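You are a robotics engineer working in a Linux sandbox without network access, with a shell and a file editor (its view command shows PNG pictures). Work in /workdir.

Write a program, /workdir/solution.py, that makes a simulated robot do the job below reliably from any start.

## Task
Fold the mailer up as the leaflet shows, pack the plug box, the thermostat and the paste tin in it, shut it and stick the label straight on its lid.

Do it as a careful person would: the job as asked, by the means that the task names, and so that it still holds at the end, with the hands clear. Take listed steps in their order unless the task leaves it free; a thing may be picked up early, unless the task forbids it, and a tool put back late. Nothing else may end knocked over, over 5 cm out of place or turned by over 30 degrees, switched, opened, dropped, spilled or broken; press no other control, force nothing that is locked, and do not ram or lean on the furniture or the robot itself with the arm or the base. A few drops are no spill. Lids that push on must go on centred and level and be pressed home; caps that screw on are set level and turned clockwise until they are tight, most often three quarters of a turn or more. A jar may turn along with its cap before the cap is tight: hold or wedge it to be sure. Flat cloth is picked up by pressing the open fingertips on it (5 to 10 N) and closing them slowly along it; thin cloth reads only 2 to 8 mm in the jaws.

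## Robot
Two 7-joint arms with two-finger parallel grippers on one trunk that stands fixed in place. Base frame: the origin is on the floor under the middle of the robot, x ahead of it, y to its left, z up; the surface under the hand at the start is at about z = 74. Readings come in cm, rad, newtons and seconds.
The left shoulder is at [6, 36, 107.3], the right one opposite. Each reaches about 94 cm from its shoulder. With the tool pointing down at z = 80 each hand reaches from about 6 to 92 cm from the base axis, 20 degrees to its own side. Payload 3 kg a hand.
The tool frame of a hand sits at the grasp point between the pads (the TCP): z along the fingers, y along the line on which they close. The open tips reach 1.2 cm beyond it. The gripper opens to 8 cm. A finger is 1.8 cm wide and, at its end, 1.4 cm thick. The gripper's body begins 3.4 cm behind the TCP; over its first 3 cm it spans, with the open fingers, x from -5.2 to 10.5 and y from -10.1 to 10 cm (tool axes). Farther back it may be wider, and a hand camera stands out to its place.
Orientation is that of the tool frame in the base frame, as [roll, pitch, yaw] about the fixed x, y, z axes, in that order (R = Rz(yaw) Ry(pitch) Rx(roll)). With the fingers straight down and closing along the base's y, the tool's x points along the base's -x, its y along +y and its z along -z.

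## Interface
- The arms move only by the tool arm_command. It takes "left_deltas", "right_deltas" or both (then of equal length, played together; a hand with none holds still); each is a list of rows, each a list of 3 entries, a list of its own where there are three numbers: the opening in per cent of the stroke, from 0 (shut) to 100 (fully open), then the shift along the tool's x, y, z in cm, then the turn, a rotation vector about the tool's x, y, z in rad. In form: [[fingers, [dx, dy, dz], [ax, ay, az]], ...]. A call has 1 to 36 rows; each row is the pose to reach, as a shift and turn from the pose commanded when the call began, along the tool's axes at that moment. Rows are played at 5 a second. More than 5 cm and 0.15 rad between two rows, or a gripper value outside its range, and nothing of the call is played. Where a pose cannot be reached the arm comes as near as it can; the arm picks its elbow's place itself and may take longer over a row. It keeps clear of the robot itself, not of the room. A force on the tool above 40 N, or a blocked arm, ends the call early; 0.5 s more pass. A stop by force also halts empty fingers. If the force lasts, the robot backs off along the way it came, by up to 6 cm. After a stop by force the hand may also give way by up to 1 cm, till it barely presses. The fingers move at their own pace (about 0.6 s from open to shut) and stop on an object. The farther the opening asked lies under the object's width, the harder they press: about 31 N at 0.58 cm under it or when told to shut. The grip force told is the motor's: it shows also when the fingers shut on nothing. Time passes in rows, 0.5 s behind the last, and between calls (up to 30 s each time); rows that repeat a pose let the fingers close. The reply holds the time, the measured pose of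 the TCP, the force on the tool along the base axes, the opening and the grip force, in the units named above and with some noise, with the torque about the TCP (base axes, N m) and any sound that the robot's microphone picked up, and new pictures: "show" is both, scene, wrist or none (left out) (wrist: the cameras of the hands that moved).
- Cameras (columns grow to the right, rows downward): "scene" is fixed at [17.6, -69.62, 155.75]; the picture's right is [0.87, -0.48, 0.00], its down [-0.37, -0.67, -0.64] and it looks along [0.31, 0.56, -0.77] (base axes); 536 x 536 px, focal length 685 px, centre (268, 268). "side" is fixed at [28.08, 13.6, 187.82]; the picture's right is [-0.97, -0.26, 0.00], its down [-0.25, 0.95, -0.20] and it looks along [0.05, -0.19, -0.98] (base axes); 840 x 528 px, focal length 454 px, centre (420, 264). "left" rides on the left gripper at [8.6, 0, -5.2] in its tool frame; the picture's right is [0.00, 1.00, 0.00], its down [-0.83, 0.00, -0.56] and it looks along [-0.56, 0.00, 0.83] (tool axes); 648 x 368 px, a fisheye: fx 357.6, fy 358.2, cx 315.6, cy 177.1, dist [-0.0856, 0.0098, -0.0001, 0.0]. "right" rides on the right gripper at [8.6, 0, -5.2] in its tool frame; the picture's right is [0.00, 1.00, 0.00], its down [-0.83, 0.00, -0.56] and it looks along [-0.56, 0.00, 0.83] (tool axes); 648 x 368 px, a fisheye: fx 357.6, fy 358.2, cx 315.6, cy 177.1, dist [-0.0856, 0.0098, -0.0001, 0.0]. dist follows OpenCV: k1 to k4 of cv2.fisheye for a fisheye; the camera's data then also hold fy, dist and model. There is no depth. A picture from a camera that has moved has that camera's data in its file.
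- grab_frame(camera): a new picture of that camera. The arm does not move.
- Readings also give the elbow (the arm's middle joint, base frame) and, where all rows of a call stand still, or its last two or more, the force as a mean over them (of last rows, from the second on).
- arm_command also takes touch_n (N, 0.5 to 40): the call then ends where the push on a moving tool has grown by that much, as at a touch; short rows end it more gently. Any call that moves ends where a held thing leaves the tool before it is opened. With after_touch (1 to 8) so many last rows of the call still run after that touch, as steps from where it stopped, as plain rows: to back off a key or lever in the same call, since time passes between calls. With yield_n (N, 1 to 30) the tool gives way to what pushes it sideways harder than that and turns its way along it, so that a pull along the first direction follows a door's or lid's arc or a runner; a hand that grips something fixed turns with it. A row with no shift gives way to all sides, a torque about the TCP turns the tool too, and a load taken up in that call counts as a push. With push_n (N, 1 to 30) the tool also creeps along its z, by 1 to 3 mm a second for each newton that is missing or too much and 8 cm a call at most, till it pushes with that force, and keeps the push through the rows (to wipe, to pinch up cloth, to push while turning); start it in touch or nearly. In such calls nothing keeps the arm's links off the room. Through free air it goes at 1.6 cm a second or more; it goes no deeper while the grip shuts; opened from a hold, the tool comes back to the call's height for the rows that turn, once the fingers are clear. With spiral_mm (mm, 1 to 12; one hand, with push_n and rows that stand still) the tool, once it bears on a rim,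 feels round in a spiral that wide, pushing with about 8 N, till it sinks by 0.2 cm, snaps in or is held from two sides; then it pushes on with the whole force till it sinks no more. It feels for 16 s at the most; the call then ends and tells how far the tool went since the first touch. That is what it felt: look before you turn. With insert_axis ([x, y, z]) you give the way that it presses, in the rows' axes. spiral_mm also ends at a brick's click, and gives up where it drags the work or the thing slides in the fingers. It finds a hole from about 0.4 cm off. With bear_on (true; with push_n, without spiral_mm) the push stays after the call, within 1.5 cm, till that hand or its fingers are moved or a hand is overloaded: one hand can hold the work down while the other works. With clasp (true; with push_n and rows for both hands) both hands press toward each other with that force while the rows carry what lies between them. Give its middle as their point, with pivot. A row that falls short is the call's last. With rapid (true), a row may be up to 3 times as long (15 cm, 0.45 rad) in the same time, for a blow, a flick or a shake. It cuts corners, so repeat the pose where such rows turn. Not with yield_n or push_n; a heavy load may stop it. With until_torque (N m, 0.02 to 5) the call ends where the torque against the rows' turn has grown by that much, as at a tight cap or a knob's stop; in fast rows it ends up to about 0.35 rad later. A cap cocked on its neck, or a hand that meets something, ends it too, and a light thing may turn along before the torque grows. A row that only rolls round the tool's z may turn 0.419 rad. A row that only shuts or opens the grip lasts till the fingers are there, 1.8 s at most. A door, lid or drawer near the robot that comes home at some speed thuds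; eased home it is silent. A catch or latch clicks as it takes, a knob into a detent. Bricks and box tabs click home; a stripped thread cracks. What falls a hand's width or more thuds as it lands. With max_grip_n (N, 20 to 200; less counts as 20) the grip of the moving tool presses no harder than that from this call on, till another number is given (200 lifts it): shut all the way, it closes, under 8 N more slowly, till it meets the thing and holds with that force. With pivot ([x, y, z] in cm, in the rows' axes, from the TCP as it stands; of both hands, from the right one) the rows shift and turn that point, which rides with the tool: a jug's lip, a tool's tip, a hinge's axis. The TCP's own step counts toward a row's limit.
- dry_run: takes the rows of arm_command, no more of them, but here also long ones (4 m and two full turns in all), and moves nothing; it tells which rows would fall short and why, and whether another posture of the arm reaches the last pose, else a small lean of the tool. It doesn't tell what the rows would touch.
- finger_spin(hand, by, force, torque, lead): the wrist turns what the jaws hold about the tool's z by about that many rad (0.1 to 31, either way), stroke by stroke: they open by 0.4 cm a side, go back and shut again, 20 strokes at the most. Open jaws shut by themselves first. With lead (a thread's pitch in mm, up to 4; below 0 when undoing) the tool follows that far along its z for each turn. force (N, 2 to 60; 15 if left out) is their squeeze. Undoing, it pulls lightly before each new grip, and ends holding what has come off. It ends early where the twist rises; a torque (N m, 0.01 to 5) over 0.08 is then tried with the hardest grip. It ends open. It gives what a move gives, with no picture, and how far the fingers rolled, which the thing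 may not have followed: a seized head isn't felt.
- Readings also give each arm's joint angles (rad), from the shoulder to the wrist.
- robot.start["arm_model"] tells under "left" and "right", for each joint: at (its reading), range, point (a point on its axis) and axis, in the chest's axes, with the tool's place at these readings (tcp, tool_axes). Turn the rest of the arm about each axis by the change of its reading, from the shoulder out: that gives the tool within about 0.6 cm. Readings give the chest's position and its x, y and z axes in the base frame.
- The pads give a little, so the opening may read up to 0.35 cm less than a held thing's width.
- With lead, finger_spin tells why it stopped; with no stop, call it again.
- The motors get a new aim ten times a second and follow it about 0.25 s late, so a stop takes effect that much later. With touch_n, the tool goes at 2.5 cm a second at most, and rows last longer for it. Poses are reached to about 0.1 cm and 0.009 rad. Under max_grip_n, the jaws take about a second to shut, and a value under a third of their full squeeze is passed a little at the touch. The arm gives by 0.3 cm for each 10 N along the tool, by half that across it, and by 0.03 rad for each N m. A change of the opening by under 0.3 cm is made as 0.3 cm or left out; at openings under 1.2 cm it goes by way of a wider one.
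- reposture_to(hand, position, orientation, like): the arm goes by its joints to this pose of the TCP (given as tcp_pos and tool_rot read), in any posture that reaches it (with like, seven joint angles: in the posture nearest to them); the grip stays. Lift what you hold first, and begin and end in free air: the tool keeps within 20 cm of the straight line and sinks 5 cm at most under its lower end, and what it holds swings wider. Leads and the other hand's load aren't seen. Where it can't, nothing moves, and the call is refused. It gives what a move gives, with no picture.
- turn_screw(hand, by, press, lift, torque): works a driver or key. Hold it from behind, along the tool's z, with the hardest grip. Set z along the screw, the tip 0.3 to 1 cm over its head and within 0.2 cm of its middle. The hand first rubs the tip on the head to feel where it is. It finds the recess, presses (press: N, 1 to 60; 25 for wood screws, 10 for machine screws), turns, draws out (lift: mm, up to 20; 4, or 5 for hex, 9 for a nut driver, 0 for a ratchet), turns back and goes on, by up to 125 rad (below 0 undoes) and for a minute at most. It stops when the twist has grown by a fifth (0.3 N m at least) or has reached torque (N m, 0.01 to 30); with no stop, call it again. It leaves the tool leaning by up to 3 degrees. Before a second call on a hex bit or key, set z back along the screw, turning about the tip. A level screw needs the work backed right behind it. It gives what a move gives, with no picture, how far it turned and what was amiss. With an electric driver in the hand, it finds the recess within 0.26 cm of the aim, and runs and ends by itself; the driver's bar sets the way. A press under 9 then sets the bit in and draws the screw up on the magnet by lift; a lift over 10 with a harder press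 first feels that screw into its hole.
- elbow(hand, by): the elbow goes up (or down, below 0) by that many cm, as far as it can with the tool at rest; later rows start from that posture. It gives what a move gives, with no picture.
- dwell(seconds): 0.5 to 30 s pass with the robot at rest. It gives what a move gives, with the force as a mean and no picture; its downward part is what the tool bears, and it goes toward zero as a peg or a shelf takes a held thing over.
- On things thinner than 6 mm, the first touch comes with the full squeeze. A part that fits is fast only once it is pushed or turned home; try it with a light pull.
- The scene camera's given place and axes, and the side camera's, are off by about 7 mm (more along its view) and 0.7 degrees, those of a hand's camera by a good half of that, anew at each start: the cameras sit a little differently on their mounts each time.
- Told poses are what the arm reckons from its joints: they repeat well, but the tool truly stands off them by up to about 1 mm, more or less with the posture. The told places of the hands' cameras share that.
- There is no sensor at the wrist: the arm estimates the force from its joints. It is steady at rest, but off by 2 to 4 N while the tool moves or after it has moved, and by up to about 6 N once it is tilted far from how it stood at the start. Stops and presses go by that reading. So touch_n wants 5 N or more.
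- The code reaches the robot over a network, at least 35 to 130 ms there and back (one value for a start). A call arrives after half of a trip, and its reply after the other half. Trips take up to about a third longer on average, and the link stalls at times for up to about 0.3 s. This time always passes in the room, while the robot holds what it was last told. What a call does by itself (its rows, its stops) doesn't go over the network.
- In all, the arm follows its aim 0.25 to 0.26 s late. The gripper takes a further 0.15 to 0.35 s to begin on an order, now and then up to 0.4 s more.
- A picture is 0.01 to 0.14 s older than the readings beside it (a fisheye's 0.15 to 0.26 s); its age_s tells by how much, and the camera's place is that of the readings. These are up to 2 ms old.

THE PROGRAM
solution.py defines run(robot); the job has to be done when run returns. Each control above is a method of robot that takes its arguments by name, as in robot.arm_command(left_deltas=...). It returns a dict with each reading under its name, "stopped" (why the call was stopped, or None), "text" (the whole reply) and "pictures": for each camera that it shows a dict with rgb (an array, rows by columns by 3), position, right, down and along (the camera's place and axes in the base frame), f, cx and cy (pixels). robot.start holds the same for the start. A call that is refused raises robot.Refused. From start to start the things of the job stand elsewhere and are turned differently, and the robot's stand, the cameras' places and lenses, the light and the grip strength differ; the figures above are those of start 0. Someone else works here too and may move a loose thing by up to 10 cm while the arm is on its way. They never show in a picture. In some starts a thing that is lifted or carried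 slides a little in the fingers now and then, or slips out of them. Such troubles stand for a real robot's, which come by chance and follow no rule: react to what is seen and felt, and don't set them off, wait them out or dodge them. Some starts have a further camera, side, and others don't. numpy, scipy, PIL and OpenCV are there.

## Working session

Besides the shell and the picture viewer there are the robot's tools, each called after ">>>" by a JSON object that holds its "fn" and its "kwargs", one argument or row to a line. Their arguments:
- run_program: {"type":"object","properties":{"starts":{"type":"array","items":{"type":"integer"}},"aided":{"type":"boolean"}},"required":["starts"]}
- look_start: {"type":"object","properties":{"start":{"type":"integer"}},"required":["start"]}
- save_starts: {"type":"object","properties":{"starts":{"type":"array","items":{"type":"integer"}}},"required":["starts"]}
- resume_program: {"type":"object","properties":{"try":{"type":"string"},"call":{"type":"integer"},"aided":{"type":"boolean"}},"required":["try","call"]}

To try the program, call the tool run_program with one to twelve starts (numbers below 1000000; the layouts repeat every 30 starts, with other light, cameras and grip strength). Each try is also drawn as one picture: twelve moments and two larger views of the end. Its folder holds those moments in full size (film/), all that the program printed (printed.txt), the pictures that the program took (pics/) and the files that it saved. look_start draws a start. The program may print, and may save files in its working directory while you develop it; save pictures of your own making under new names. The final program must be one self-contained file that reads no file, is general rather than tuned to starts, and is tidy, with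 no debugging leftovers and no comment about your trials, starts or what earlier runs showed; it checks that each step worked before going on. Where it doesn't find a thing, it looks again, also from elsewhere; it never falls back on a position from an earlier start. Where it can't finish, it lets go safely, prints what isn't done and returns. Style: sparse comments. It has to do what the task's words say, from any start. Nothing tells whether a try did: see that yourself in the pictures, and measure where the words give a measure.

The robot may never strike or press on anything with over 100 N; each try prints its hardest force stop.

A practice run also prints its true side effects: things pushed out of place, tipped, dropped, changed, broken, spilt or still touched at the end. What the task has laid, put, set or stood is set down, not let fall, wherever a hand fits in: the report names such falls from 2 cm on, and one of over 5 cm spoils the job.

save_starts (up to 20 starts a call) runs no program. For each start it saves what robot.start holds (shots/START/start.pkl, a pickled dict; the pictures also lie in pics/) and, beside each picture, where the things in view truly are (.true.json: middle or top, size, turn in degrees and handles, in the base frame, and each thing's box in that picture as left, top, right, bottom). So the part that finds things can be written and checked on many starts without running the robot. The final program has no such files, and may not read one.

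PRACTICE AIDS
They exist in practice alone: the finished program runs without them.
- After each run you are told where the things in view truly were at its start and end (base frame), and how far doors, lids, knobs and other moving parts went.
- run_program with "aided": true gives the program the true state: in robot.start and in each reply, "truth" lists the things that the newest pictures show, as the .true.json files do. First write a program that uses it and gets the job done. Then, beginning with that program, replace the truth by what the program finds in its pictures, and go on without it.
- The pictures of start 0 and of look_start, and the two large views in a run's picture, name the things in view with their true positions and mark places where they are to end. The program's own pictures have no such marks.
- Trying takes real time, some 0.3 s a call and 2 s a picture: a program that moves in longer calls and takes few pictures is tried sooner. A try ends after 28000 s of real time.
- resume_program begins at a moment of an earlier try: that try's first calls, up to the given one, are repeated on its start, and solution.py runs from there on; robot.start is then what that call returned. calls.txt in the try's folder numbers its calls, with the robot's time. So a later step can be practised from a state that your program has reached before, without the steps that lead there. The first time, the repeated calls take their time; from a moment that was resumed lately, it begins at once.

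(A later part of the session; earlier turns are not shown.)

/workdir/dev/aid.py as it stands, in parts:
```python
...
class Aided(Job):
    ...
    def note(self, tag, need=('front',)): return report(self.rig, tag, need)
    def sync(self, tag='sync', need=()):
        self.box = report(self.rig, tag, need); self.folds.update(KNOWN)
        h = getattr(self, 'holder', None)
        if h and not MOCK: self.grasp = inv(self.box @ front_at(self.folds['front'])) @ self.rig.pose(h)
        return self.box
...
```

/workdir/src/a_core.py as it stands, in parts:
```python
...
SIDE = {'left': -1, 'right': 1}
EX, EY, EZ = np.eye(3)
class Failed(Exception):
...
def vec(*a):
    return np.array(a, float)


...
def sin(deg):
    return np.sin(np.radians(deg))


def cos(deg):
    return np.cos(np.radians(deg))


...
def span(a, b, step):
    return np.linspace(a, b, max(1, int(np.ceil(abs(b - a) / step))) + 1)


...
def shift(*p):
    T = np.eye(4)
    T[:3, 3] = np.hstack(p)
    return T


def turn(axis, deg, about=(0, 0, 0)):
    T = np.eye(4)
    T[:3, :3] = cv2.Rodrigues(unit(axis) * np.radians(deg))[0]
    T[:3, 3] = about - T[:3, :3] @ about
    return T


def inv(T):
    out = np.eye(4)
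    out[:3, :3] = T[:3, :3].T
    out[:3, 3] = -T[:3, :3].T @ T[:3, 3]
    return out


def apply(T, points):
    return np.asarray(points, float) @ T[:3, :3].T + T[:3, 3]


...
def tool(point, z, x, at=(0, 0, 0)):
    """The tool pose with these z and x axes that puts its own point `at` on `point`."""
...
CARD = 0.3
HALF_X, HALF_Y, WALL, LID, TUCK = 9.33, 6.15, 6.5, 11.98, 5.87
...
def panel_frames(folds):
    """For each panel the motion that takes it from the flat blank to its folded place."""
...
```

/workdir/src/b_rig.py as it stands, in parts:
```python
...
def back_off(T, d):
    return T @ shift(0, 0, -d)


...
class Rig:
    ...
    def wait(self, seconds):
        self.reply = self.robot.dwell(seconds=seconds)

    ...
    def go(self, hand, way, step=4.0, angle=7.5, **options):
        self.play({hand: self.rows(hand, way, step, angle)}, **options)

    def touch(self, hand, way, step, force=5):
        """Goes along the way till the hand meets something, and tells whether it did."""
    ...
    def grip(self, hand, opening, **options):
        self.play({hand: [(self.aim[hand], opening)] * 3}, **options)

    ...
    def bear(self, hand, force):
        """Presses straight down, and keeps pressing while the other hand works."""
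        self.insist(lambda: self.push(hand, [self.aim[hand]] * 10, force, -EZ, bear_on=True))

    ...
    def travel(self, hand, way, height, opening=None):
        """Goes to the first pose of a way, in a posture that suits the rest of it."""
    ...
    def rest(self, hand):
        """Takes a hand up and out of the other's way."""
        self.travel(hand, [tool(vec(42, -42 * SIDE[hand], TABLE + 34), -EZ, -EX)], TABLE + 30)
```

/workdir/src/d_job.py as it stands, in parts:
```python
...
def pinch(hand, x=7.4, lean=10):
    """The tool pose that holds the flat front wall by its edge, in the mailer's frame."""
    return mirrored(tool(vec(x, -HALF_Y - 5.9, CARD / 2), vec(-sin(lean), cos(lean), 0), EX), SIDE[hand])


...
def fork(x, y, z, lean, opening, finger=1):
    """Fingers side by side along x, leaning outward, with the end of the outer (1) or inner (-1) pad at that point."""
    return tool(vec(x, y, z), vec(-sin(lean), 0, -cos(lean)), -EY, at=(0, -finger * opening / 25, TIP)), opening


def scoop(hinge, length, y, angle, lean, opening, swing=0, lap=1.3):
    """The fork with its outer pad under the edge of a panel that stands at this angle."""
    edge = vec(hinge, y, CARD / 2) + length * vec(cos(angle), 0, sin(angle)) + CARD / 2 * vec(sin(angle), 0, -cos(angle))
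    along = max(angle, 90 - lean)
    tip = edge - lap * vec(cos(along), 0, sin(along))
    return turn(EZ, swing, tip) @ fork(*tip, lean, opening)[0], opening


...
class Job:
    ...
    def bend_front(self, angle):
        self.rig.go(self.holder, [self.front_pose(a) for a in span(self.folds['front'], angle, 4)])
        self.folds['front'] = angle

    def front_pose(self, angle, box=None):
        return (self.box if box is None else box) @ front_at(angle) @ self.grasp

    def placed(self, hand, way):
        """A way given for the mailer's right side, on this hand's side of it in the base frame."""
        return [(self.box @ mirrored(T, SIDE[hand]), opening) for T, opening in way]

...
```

```bash
cd /workdir
tail -2 runs/052*/calls.txt; cat >> src/d_job.py <<'E'

    def let_go(self, hand, opening=30):
        self.rig.grip(hand, opening)
        self.rig.go(hand, [back_off(self.rig.aim[hand], 6)], step=1.5)

    def raise_back(self, hand):
        """Pulls the back wall up by its ear, which turns between the pads."""
        rig = self.rig

        def at(angle, ear):
            F = panel_frames({'back': angle, 'right back ear': ear})['right back ear']
            lean, normal = np.interp(angle, (0, 92), (10, -14)), F[:3, 2]
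            z = vec(0, -sin(lean), -cos(lean))
            z -= normal * (z @ normal)
            return tool(apply(F, (13.4, 10.1, CARD / 2)), z, np.cross(normal, z)), 0

        way = self.placed(hand, [at(a, np.interp(a, (0, 92), (82, 77))) for a in span(0, 91, 3)])
        G = way[0][0]
        rig.travel(hand, [back_off(G, 5)] + [T for T, _ in way], 92, 35)
        rig.go(hand, [G], step=1)
        rig.grip(hand, 0)
        self.note('ear pinched', ['back', hand + ' back ear'])
        rig.go(hand, way[:16])
        self.note('half', ['back', hand + ' back ear'])
        self.folds['back'] = 60
        rig.go(hand, way[15:])
        self.folds['back'] = 91
        self.note('up', ['back', hand + ' back ear'])

    def press_on(self, hand, x, y, z, inward=0):
        """Bears down on an edge with the inner finger, so that the hand stays clear of the other side."""
        rig = self.rig
        T = turn(EX, 20, (x, y, z)) @ fork(x + 0.7 * cos(12), y, z - 0.7 * sin(12), 12, 100, -1)[0]
        T, dragged = (P for P, _ in self.placed(hand, [(T, 100), (shift(-inward, 0, 0) @ T, 100)]))
        rig.travel(hand, [back_off(T, 5), T], 92, 100)
        rig.go(hand, [shift(0, 0, 1) @ T], step=1)
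        if not rig.touch(hand, [shift(0, 0, -1) @ T], 0.1):
            raise Failed('found nothing to press on')
        if inward:
            rig.go(hand, [dragged @ inv(T) @ rig.aim[hand]], step=0.2)
        rig.bear(hand, 18)

    def roll_side(self, hand):
        rig, N = self.rig, [hand + ' outer', hand + ' top', hand + ' inner', 'front', 'back']

        def curl(outer, bend, lean, opening, reach):
            """The inner finger on the inner wall's face."""
            F = panel_frames({'right outer': outer, 'right top': bend / 2, 'right inner': bend / 2})['right inner']
            pad = apply(F, (16.52 + reach, -1, 0))
            back = pad + 1.45 * vec(-cos(lean), 0, sin(lean))
            return fork(*(pad - F[:3, 2] * max(0, (back - pad) @ F[:3, 2])), lean, opening, -1)

        way = self.placed(hand, [scoop(HALF_X, 13.57, -1, a, np.interp(a, (60, 100), (40, 30)), np.interp(a, (40, 80), (100, 50)))
                                 for a in span(10, 100, 5)])
        outside = shift(2.5 * SIDE[hand] * self.box[:3, 0]) @ way[0][0]
        rig.travel(hand, [shift(0, 0, 8) @ outside, outside] + [T for T, _ in way], 96, 100)
        rig.go(hand, [outside] + way[:10], step=1)
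        self.note('55', N)
        rig.go(hand, way[9:], step=1)
        self.note('100', N)
        rig.wait(4)
        rig.go(hand, way[:4:-1])
        self.note('back', N)
        keys = np.array([(35, 4, 30, 0, 3.2), (70, 16, 30, 0, 3.4), (92, 16, 30, 25, 3.6), (92, 45, 30, 62, 3.8), (92, 70, 28, 80, 3.9),
                         (92, 90, 22, 75, 4), (92, 110, 14, 62, 4.1), (92, 130, 6, 53, 4.4), (92, 150, 0, 38, 4.5), (92, 180, 0, 12, 3.9)])
        parts = [self.placed(hand, [curl(*(a + t * (b - a))) for t in span(0, 1, 0.15)]) for a, b in zip(keys, keys[1:])]
        rig.go(hand, [(shift(3 * SIDE[hand] * self.box[:3, 0]) @ rig.aim[hand], 100)])
        rig.go(hand, [(shift(4 * SIDE[hand] * self.box[:3, 0]) @ parts[0][0][0], 100)])
        rig.grip(hand, 0)
        for part, key in zip(parts, keys[1:]):
            rig.go(hand, part, step=1)
            if key[1] > 16 or key[0] > 90:
                self.note(key[1], N)
        rig.grip(hand, 0)
        print(rig.reply['text'][-200:])
        self.note('squeezed', N)
E
cat > dev/h3.py <<'E'

def run(robot):
    J = Aided(robot); rig = J.rig; J.regain('left')
    if MOCK:
        J.grasp = pinch('left'); rig.travel('left', [J.front_pose(90)], 92, 0); rig.rest('right')
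    J.raise_back('right')
    J.bend_front(82); J.let_go('left'); J.holder = None; J.sync('free', ['front', 'back', 'left back ear'])
    J.press_on('left', 9.55, 2.7, 6.1, 1.3); J.note('pressed', ['front', 'back', 'left back ear'])
    J.let_go('right'); J.sync('alone', ['front', 'back', 'left back ear'])
    J.roll_side('right')
    J.let_go('right', 40); J.sync('done', ['front', 'back', 'right inner'])
E
FOLDS='{"front":90,"left front ear":80,"right front ear":82,"left back ear":80,"right back ear":82,"left outer":17,"right outer":25}' ./mk h3 15 -90.6 52.3 6.9
```

```text
176 367.1 s arm_command
177 367.2 s grab_frame
  mock: call 12 ['run', 'press_on'] l:left wing 0.4
  mock: call 13 ['press_on', 'touch'] l:left wing 0.3Traceback (most recent call last):
  File "/workdir/dev/mock.py", line 63, in <module>
    S['run'](r); print('mock ok', r.n, 'calls', round(r.t), 's')
    ~~~~~~~~^^^
  File "<string>", line 823, in run
  File "<string>", line 719, in press_on
Failed: found nothing to press on
```

```bash
cd /workdir && wc -l src/* dev/*.py && cat mk
```

```text
  265 src/a_core.py
  172 src/b_rig.py
  320 src/d_job.py
   58 dev/aid.py
   99 dev/base.py
   61 dev/chk.py
   17 dev/e1.py
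   32 dev/e2.py
   23 dev/e3.py
   29 dev/e4.py
   41 dev/e5.py
   33 dev/e6.py
   32 dev/e7.py
   35 dev/e8.py
   41 dev/e9.py
   41 dev/f1.py
   27 dev/f2.py
   25 dev/f3.py
   22 dev/f4.py
   17 dev/f5.py
   23 dev/g1.py
   12 dev/g2.py
    4 dev/g3.py
   13 dev/g4.py
   18 dev/g5.py
   21 dev/g6.py
   26 dev/geo.py
   10 dev/h1.py
   11 dev/h2.py
   11 dev/h3.py
   24 dev/layouts.py
   63 dev/mock.py
   12 dev/s1.py
   10 dev/s2.py
   18 dev/s3.py
    5 dev/s4.py
   64 dev/srch.py
    5 dev/t1.py
   14 dev/t2.py
   16 dev/t3.py
 1770 total
#!/bin/bash
# mk part [mock args]: builds solution.py from src + dev/aid.py + dev/part.py
cd /workdir; p=$1; shift; cat src/[a-y]_*.py dev/aid.py dev/$p.py > solution.py; [ $# -gt 0 ] && python dev/mock.py "$@" | grep -i mock; true
```

```bash
cd /workdir && cat src/a_core.py
```

```text
"""Folds a roll-end mailer, packs it, shuts it and labels it. Lengths in cm, fold angles in degrees."""
import re

import cv2
import numpy as np
from scipy.optimize import least_squares
from scipy.spatial.transform import Rotation

TABLE = 74.0
TIP = 1.22
HANDS = ('left', 'right')
OTHER = {'left': 'right', 'right': 'left'}
SIDE = {'left': -1, 'right': 1}
EX, EY, EZ = np.eye(3)


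class Failed(Exception):
    pass


# ---------------------------------------------------------------- geometry

def vec(*a):
    return np.array(a, float)


def unit(v):
    return np.asarray(v, float) / np.linalg.norm(v)


def sin(deg):
    return np.sin(np.radians(deg))


def cos(deg):
    return np.cos(np.radians(deg))


def wrap(deg, period=360):
    return (deg + period / 2) % period - period / 2


def span(a, b, step):
    return np.linspace(a, b, max(1, int(np.ceil(abs(b - a) / step))) + 1)


def rotvec(T):
    return Rotation.from_matrix(T[:3, :3]).as_rotvec()


def shift(*p):
    T = np.eye(4)
    T[:3, 3] = np.hstack(p)
    return T


def turn(axis, deg, about=(0, 0, 0)):
    T = np.eye(4)
    T[:3, :3] = cv2.Rodrigues(unit(axis) * np.radians(deg))[0]
    T[:3, 3] = about - T[:3, :3] @ about
    return T


def inv(T):
    out = np.eye(4)
    out[:3, :3] = T[:3, :3].T
    out[:3, 3] = -T[:3, :3].T @ T[:3, 3]
    return out


def apply(T, points):
    return np.asarray(points, float) @ T[:3, :3].T + T[:3, 3]


def on_table(x, y, yaw):
    return shift(x, y, TABLE) @ turn(EZ, yaw)


def yaw_of(T):
    return np.degrees(np.arctan2(T[1, 0], T[0, 0]))


def tool(point, z, x, at=(0, 0, 0)):
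    """The tool pose with these z and x axes that puts its own point `at` on `point`."""
    z = unit(z)
    x = unit(x - z * np.dot(x, z))
    T = np.eye(4)
    T[:3, :3] = np.column_stack([x, np.cross(z, x), z])
    T[:3, 3] = point - T[:3, :3] @ at
    return T


def between(A, B, step=4.0, angle=8.0):
    """Poses on the straight way from A (left out) to B."""
    r, d = rotvec(inv(A) @ B), B[:3, 3] - A[:3, 3]
    n = max(1, int(np.ceil(max(np.linalg.norm(d) / step, np.degrees(np.linalg.norm(r)) / angle) - 1e-6)))
    out = []
    for k in range(1, n + 1):
        T = shift(d * k / n) @ A
        T[:3, :3] = A[:3, :3] @ cv2.Rodrigues(r * k / n)[0]
        out.append(T)
    return out


def mirrored(T, s):
    """A tool pose for the mailer's right side (s = 1) or its mirror image on the left (s = -1)."""
    return np.diag([s, 1, 1, 1.0]) @ T @ np.diag([1, s, 1, 1.0])


# ---------------------------------------------------------------- the mailer
# Its frame: origin on the table under the floor's middle, x along the walls with the ears, y toward the lid.

CARD = 0.3
HALF_X, HALF_Y, WALL, LID, TUCK = 9.33, 6.15, 6.5, 11.98, 5.87


def _panels():
    def both(half):
        return half + [(-x, y) for x, y in half[::-1]]

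    ear = [(9, 6.5), (14.7, 6.5), (14.7, 10.9), (12, 12.35), (9, 12.4)]
    wing = [(8.22, 12.95), (10.3, 13.35), (12.2, 14.6), (13.5, 16.4), (13.9, 18.3), (13.9, 22), (8.22, 23.9)]
    table = {
        'floor': (None, (0, 0), EX, both([(HALF_X, -HALF_Y), (HALF_X, HALF_Y)])),
        'front': ('floor', (0, -HALF_Y), -EX, both([(9, -12.65), (9, -HALF_Y)])),
        'back': ('floor', (0, HALF_Y), EX, both([(9, HALF_Y), (9, 12.65)])),
        'lid': ('back', (0, 12.65), EX, both([(8.22, 12.65), (8.22, 24.63)])),
        'tuck': ('lid', (0, 24.63), EX, both([(7.8, 24.63), (7.8, 28.3), (7.2, 29.8), (5.7, 30.5)])),
    }
    for side, s in SIDE.items():
        for name, parent, x, outline in (
                ('front ear', 'front', 9, [(x, -y) for x, y in ear]),
                ('back ear', 'back', 9, ear),
                ('wing', 'lid', 8.22, wing),
                ('outer', 'floor', HALF_X, [(HALF_X, -6.15), (15.83, -6.15), (15.83, 6.15), (HALF_X, 6.15)]),
                ('top', side + ' outer', 15.83, [(15.83, -6.15), (16.52, -6.15), (16.52, 6.15), (15.83, 6.15)]),
                ('inner', side + ' top', 16.52, [(16.52, -5.8), (22.9, -5.8), (22.9, 5.8), (16.52, 5.8)])):
            table[f'{side} {name}'] = (parent, (s * x, 0), -s * EY, [(s * x, y) for x, y in outline])
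    return {name: (parent, vec(*hinge, CARD / 2), axis, np.array([(x, y, CARD / 2) for x, y in outline]))
            for name, (parent, hinge, axis, outline) in table.items()}


PANELS = _panels()


def panel_frames(folds):
    """For each panel the motion that takes it from the flat blank to its folded place."""
    frames = {None: np.eye(4)}
    for name, (parent, hinge, axis, _) in PANELS.items():
        frames[name] = frames[parent] @ turn(axis, folds.get(name, 0), hinge)
    del frames[None]
    return frames


# ---------------------------------------------------------------- the arms

class Arm:
    """Kinematics of one arm, to tell beforehand which ways it can go."""

    def __init__(self, start, hand):
        model = start['arm_model'][hand]
        chest = shift(start['chest position'])
        chest[:3, :3] = np.array(start['chest axes']).T
        self.q0 = np.array(model['at'])
        self.low, self.high = np.array(model['range']).T
        self.points = apply(chest, model['point'])
        self.axes = np.array(model['axis']) @ chest[:3, :3].T
        self.tool0 = chest @ shift(model['tcp'])
        self.tool0[:3, :3] = chest[:3, :3] @ np.array(model['tool_axes']).T
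        self.inward = SIDE[hand] * np.sign(self.axes[5, 1])

    def forward(self, q):
        T, points, axes = np.eye(4), np.empty((7, 3)), np.empty((7, 3))
        for i in range(7):
            points[i], axes[i] = apply(T, self.points[i]), T[:3, :3] @ self.axes[i]
            T = T @ turn(self.axes[i], np.degrees(q[i] - self.q0[i]), self.points[i])
        return T @ self.tool0, points, axes

    def solve(self, goal, q):
        """Joint angles near q that reach the goal, or None."""
        low, high = self.low + 0.04, self.high - 0.04
        for _ in range(25):
            T, points, axes = self.forward(q)
            error = np.r_[(goal[:3, 3] - T[:3, 3]) / 30, rotvec(goal @ inv(T))]
            if np.abs(error).max() < 0.002:
                return q
            J = np.vstack([np.cross(axes, T[:3, 3] - points).T / 30, axes.T])
            free = np.ones(7)
            for _ in range(2):
                Jf = J * free
                step = Jf.T @ np.linalg.solve(Jf @ Jf.T + 1e-3 * np.eye(6), error)
                free = free * ~((q + step < low) | (q + step > high))
            q = np.clip(q + step * min(1, 0.3 / (np.abs(step).max() + 1e-9)), low, high)
        return None

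    def follow(self, poses, q):
        """Joint angles along a dense way, or None."""
        out = []
        for T in poses:
            q = self.solve(T, q)
            if q is None:
                return None
            out.append(q)
        return out

    def balls(self, q):
        """Spheres (x, y, z, r) round the arm, from the elbow to the flange."""
        T, points, axes = self.forward(q)
        elbow, wrist, cover = points[3], points[4], axes[5] * self.inward
        ahead = unit(np.sign(axes[4] @ (wrist - elbow)) * axes[4])
        out = [(*elbow, 8.5), (*(elbow + points[1]) / 2, 8)]
        out += [(*(wrist - ahead * d), 6.2) for d in (0, 20, 26, 32, 38)]
        out += [(*(wrist - ahead * d + cover * c), 5) for d, c in ((0, 7.5), (7, 8), (14, 6.5), (20, 4))]
        out += [(*apply(T, (0, 0, -d)), 5) for d in (13, 17, 21, 25)]
        return np.array(out)


def hand_boxes(opening):
    """Boxes (low corner, high corner) round the gripper in its tool frame; the fingers come first."""
    g = opening / 25
    fingers = [((-0.9, g, -0.55), (0.9, g + 1.45, TIP)), ((-1.05, g, -1.5), (1.05, g + 2.05, -0.55)),
               ((-1.05, g, -3.4), (1.05, g + 2.65, -1.5))]
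    fingers += [((a[0], -b[1], a[2]), (b[0], -a[1], b[2])) for a, b in fingers]
    return np.array(fingers + [((-2, -10.2, -5), (2, 10.2, -3.4)), ((-3.1, -10.2, -10.4), (3.1, 10.2, -5)),
                               ((-5.2, -1.5, -9), (-2, 1.5, -5.3)), ((7, -1.4, -7.6), (10.5, 1.4, -4)),
                               ((3, -0.7, -9.6), (7.5, 0.7, -6.6))])


def box_points(boxes, gap):
    out = []
    for low, high in boxes:
        grid = np.stack(np.meshgrid(*[span(a, b, gap) for a, b in zip(low, high)]), -1).reshape(-1, 3)
        out.append(grid[((grid == low) | (grid == high)).any(1)])
    return np.vstack(out)


def box_distance(points, boxes):
    """Signed distance of each point from the nearest box."""
    d = np.maximum(boxes[:, 0] - points[:, None], points[:, None] - boxes[:, 1])
    return (np.linalg.norm(np.maximum(d, 0), axis=2) + np.minimum(d.max(2), 0)).min(1)


def leaning(azimuth, lean, spin):
    """The tool's turn when it leans toward that azimuth; at spin 0 its camera is on top."""
    d = vec(cos(azimuth), sin(azimuth), 0)
    return tool(vec(0, 0, 0), -d * sin(lean) - EZ * cos(lean), -d * cos(lean) + EZ * sin(lean)) @ turn(EZ, spin)


def outer_face(name, gap=0.25):
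    outline = PANELS[name][3][:, :2].astype(np.float32)
    grid = np.stack(np.meshgrid(*map(span, outline.min(0), outline.max(0), (gap, gap))), -1).reshape(-1, 2)
    return np.array([(x, y, 0) for x, y in grid if cv2.pointPolygonTest(outline, (float(x), float(y)), True) > -0.01])


FACES = {name: outer_face(name) for name in PANELS}


def against(R, name, point, folds):
    """The tool, turned by R, with its shut fingers just touching a panel's outer face, their tip over that point."""
    F = panel_frames(folds)[name]
    face, fingers = apply(F, FACES[name]), hand_boxes(0)[:6]
    T = shift(apply(F, (*point, -7))) @ R @ shift(0, 0, -TIP)
    for _ in range(16):
        T = shift(F[:3, 2] * box_distance(apply(inv(T), face), fingers).min()) @ T
    return T
```

```bash
cd /workdir && cat src/b_rig.py
```

```text
# ---------------------------------------------------------------- moving

class Stopped(Failed):
    pass


def upright(T):
    """The nearest pose with the fingers straight down."""
    axis = np.cross(T[:3, 2], -EZ)
    if np.linalg.norm(axis) < 1e-4:
        return T.copy()
    return turn(axis, np.degrees(np.arccos(np.clip(-T[2, 2], -1, 1))), T[:3, 3]) @ T


def raised(T, z):
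    return shift(0, 0, max(0, z - T[2, 3])) @ T


def back_off(T, d):
    return T @ shift(0, 0, -d)


def dense(start, poses, step=4.0, angle=7.5):
    out = [start]
    for T in poses:
        out += between(out[-1], T, step, angle)
    return out[1:]


class Rig:
    """The robot with absolute poses (4 x 4, base frame) in place of its relative rows."""

    def __init__(self, robot):
        self.robot, self.reply = robot, robot.start
        self.arms = {h: Arm(robot.start, h) for h in HANDS}
        self.aim = {h: self.pose(h) for h in HANDS}
        self.strained = set()
        self.opening = {h: 100.0 if self.width(h) > 7.5 else 12.5 * self.width(h) for h in HANDS}

    def pose(self, hand):
        T = shift(self.reply[hand + '_tcp_pos'])
        T[:3, :3] = Rotation.from_euler('xyz', self.reply[hand + '_tool_rot']).as_matrix()
        return T

    def joints(self, hand):
        return np.array(self.reply[hand + '_joint angles'])

    def width(self, hand):
        return self.reply[hand + '_grip_width']

    def force(self, hand):
        return np.array(self.reply[hand + '_wrist_force'])

    def picture(self, camera):
        return self.robot.grab_frame(camera=camera)['pictures'][camera]

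    def wait(self, seconds):
        self.reply = self.robot.dwell(seconds=seconds)

    def play(self, rows, **options):
        """Plays rows (pose, opening) of one hand or both, in as few calls as may be."""
        count = max(map(len, rows.values()))
        rows = {h: r + r[-1:] * (count - len(r)) for h, r in rows.items()}
        done = 0
        while done < count:
            local = {h: [(inv(self.aim[h]) @ T, g) for T, g in r[done:done + 36]] for h, r in rows.items()}
            n = min(next((i for i, (D, _) in enumerate(r) if i and np.trace(D) < 1.8), len(r)) for r in local.values())
            deltas = {h + '_deltas': [[float(g), D[:3, 3].tolist(), rotvec(D).tolist()] for D, g in r[:n]]
                      for h, r in local.items()}
            self.reply = self.robot.arm_command(**deltas, **options)
            relaxed = re.search(r'row (\d+) \((\w+) hand\): the held thing left', self.reply['stopped'] or '')
            if relaxed and self.width(relaxed[2]) > CARD / 2:
                done += min(n, max(1, int(relaxed[1]) - 1))
                self.aim = {h: self.pose(h) for h in HANDS}
                rows = {h: self.rows(h, r[min(done, count - 1):]) for h, r in rows.items()}
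                return self.play(rows, **options)
            done += n
            for h, r in rows.items():
                self.aim[h], self.opening[h] = r[done - 1]
            short = next((line for line in self.reply['text'].splitlines() if 'short' in line), None)
            if 'push_n' in options:
                self.strained |= set(rows)
            if self.reply['stopped'] or short or 'push_n' in options:
                for h in HANDS if self.reply['stopped'] else rows:
                    self.aim[h] = self.pose(h)
            if self.reply['stopped'] or short:
                raise Stopped(self.reply['stopped'] or short)

    def rows(self, hand, way, step=4.0, angle=7.5):
        """A way is a list of poses or of (pose, opening); the opening changes evenly toward each."""
        out = [(self.aim[hand], self.opening[hand])]
        for goal in way:
            T0, g0 = out[-1]
            T, g = goal if isinstance(goal, tuple) else (goal, g0)
            poses = between(T0, T, step, angle)
            out += [(P, g0 + (g - g0) * (k + 1) / len(poses)) for k, P in enumerate(poses)]
        return out[1:]

    def go(self, hand, way, step=4.0, angle=7.5, **options):
        self.play({hand: self.rows(hand, way, step, angle)}, **options)

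    def touch(self, hand, way, step, force=5):
        """Goes along the way till the hand meets something, and tells whether it did."""
        try:
            self.go(hand, way, step, touch_n=force)
        except Stopped as stop:
            if 'changed by' not in str(stop):
                raise
            return True
        return False

    def push(self, hand, way, force, direction, step=4.0, **options):
        self.go(hand, way, step, push_n=force, insert_axis=(direction @ self.aim[hand][:3, :3]).tolist(), **options)

    def insist(self, action):
        """Repeats a move that a brief jolt has stopped."""
        for _ in range(3):
            try:
                return action()
            except Stopped:
                pass
        return action()

    def grip(self, hand, opening, **options):
        self.play({hand: [(self.aim[hand], opening)] * 3}, **options)

    def settle(self, hand, T, tolerance=0.03):
        """Takes out what the arm's own control leaves of the way to a pose."""
        for _ in range(4):
            error = T[:3, 3] - self.pose(hand)[:3, 3]
            if np.abs(error).max() < tolerance:
                return
            self.go(hand, [shift(np.clip(0.9 * error, -0.3, 0.3)) @ self.aim[hand]], step=0.15)

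    def bear(self, hand, force):
        """Presses straight down, and keeps pressing while the other hand works."""
        self.insist(lambda: self.push(hand, [self.aim[hand]] * 10, force, -EZ, bear_on=True))

    def relax(self, hand):
        """Lifts a hand that has pressed: only in free air does its reading tell where the robot is aiming it."""
        if hand in self.strained:
            self.go(hand, [shift(0, 0, 3) @ self.aim[hand]], step=1)
            self.aim[hand] = self.pose(hand)
            self.strained.remove(hand)

    def route(self, hand, way, height, start=None):
        """A way over `height` to the first pose from which the arm can go on through the rest, and its joints."""
        T0, q0 = start or (self.aim[hand], self.joints(hand))
        A, B = upright(raised(T0, height)), upright(raised(way[0], height))
        near = wrap(yaw_of(B) - yaw_of(A))
        for swing in (near, near - 360 * np.sign(near)):
            over = [shift(t * (B[:3, 3] - A[:3, 3])) @ turn(EZ, t * swing, A[:3, 3]) @ A for t in span(0, 1, 0.25)]
            lead = [raised(T0, min(height, T0[2, 3] + 8))] + over + [raised(way[0], min(height, way[0][2, 3] + 8)), way[0]]
            joints = self.arms[hand].follow(dense(T0, lead + list(way[1:]), 8, 15), q0)
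            if joints is not None:
                return lead, joints
        return None

    def travel(self, hand, way, height, opening=None):
        """Goes to the first pose of a way, in a posture that suits the rest of it."""
        self.relax(hand)
        found = self.route(hand, way, height)
        if found is None:
            raise Failed(f'the {hand} arm cannot reach there')
        lead = found[0]
        self.go(hand, lead[:1] + [(T, self.opening[hand] if opening is None else opening) for T in lead[1:]], step=4.8)

    def rest(self, hand):
        """Takes a hand up and out of the other's way."""
        self.travel(hand, [tool(vec(42, -42 * SIDE[hand], TABLE + 34), -EZ, -EX)], TABLE + 30)
```

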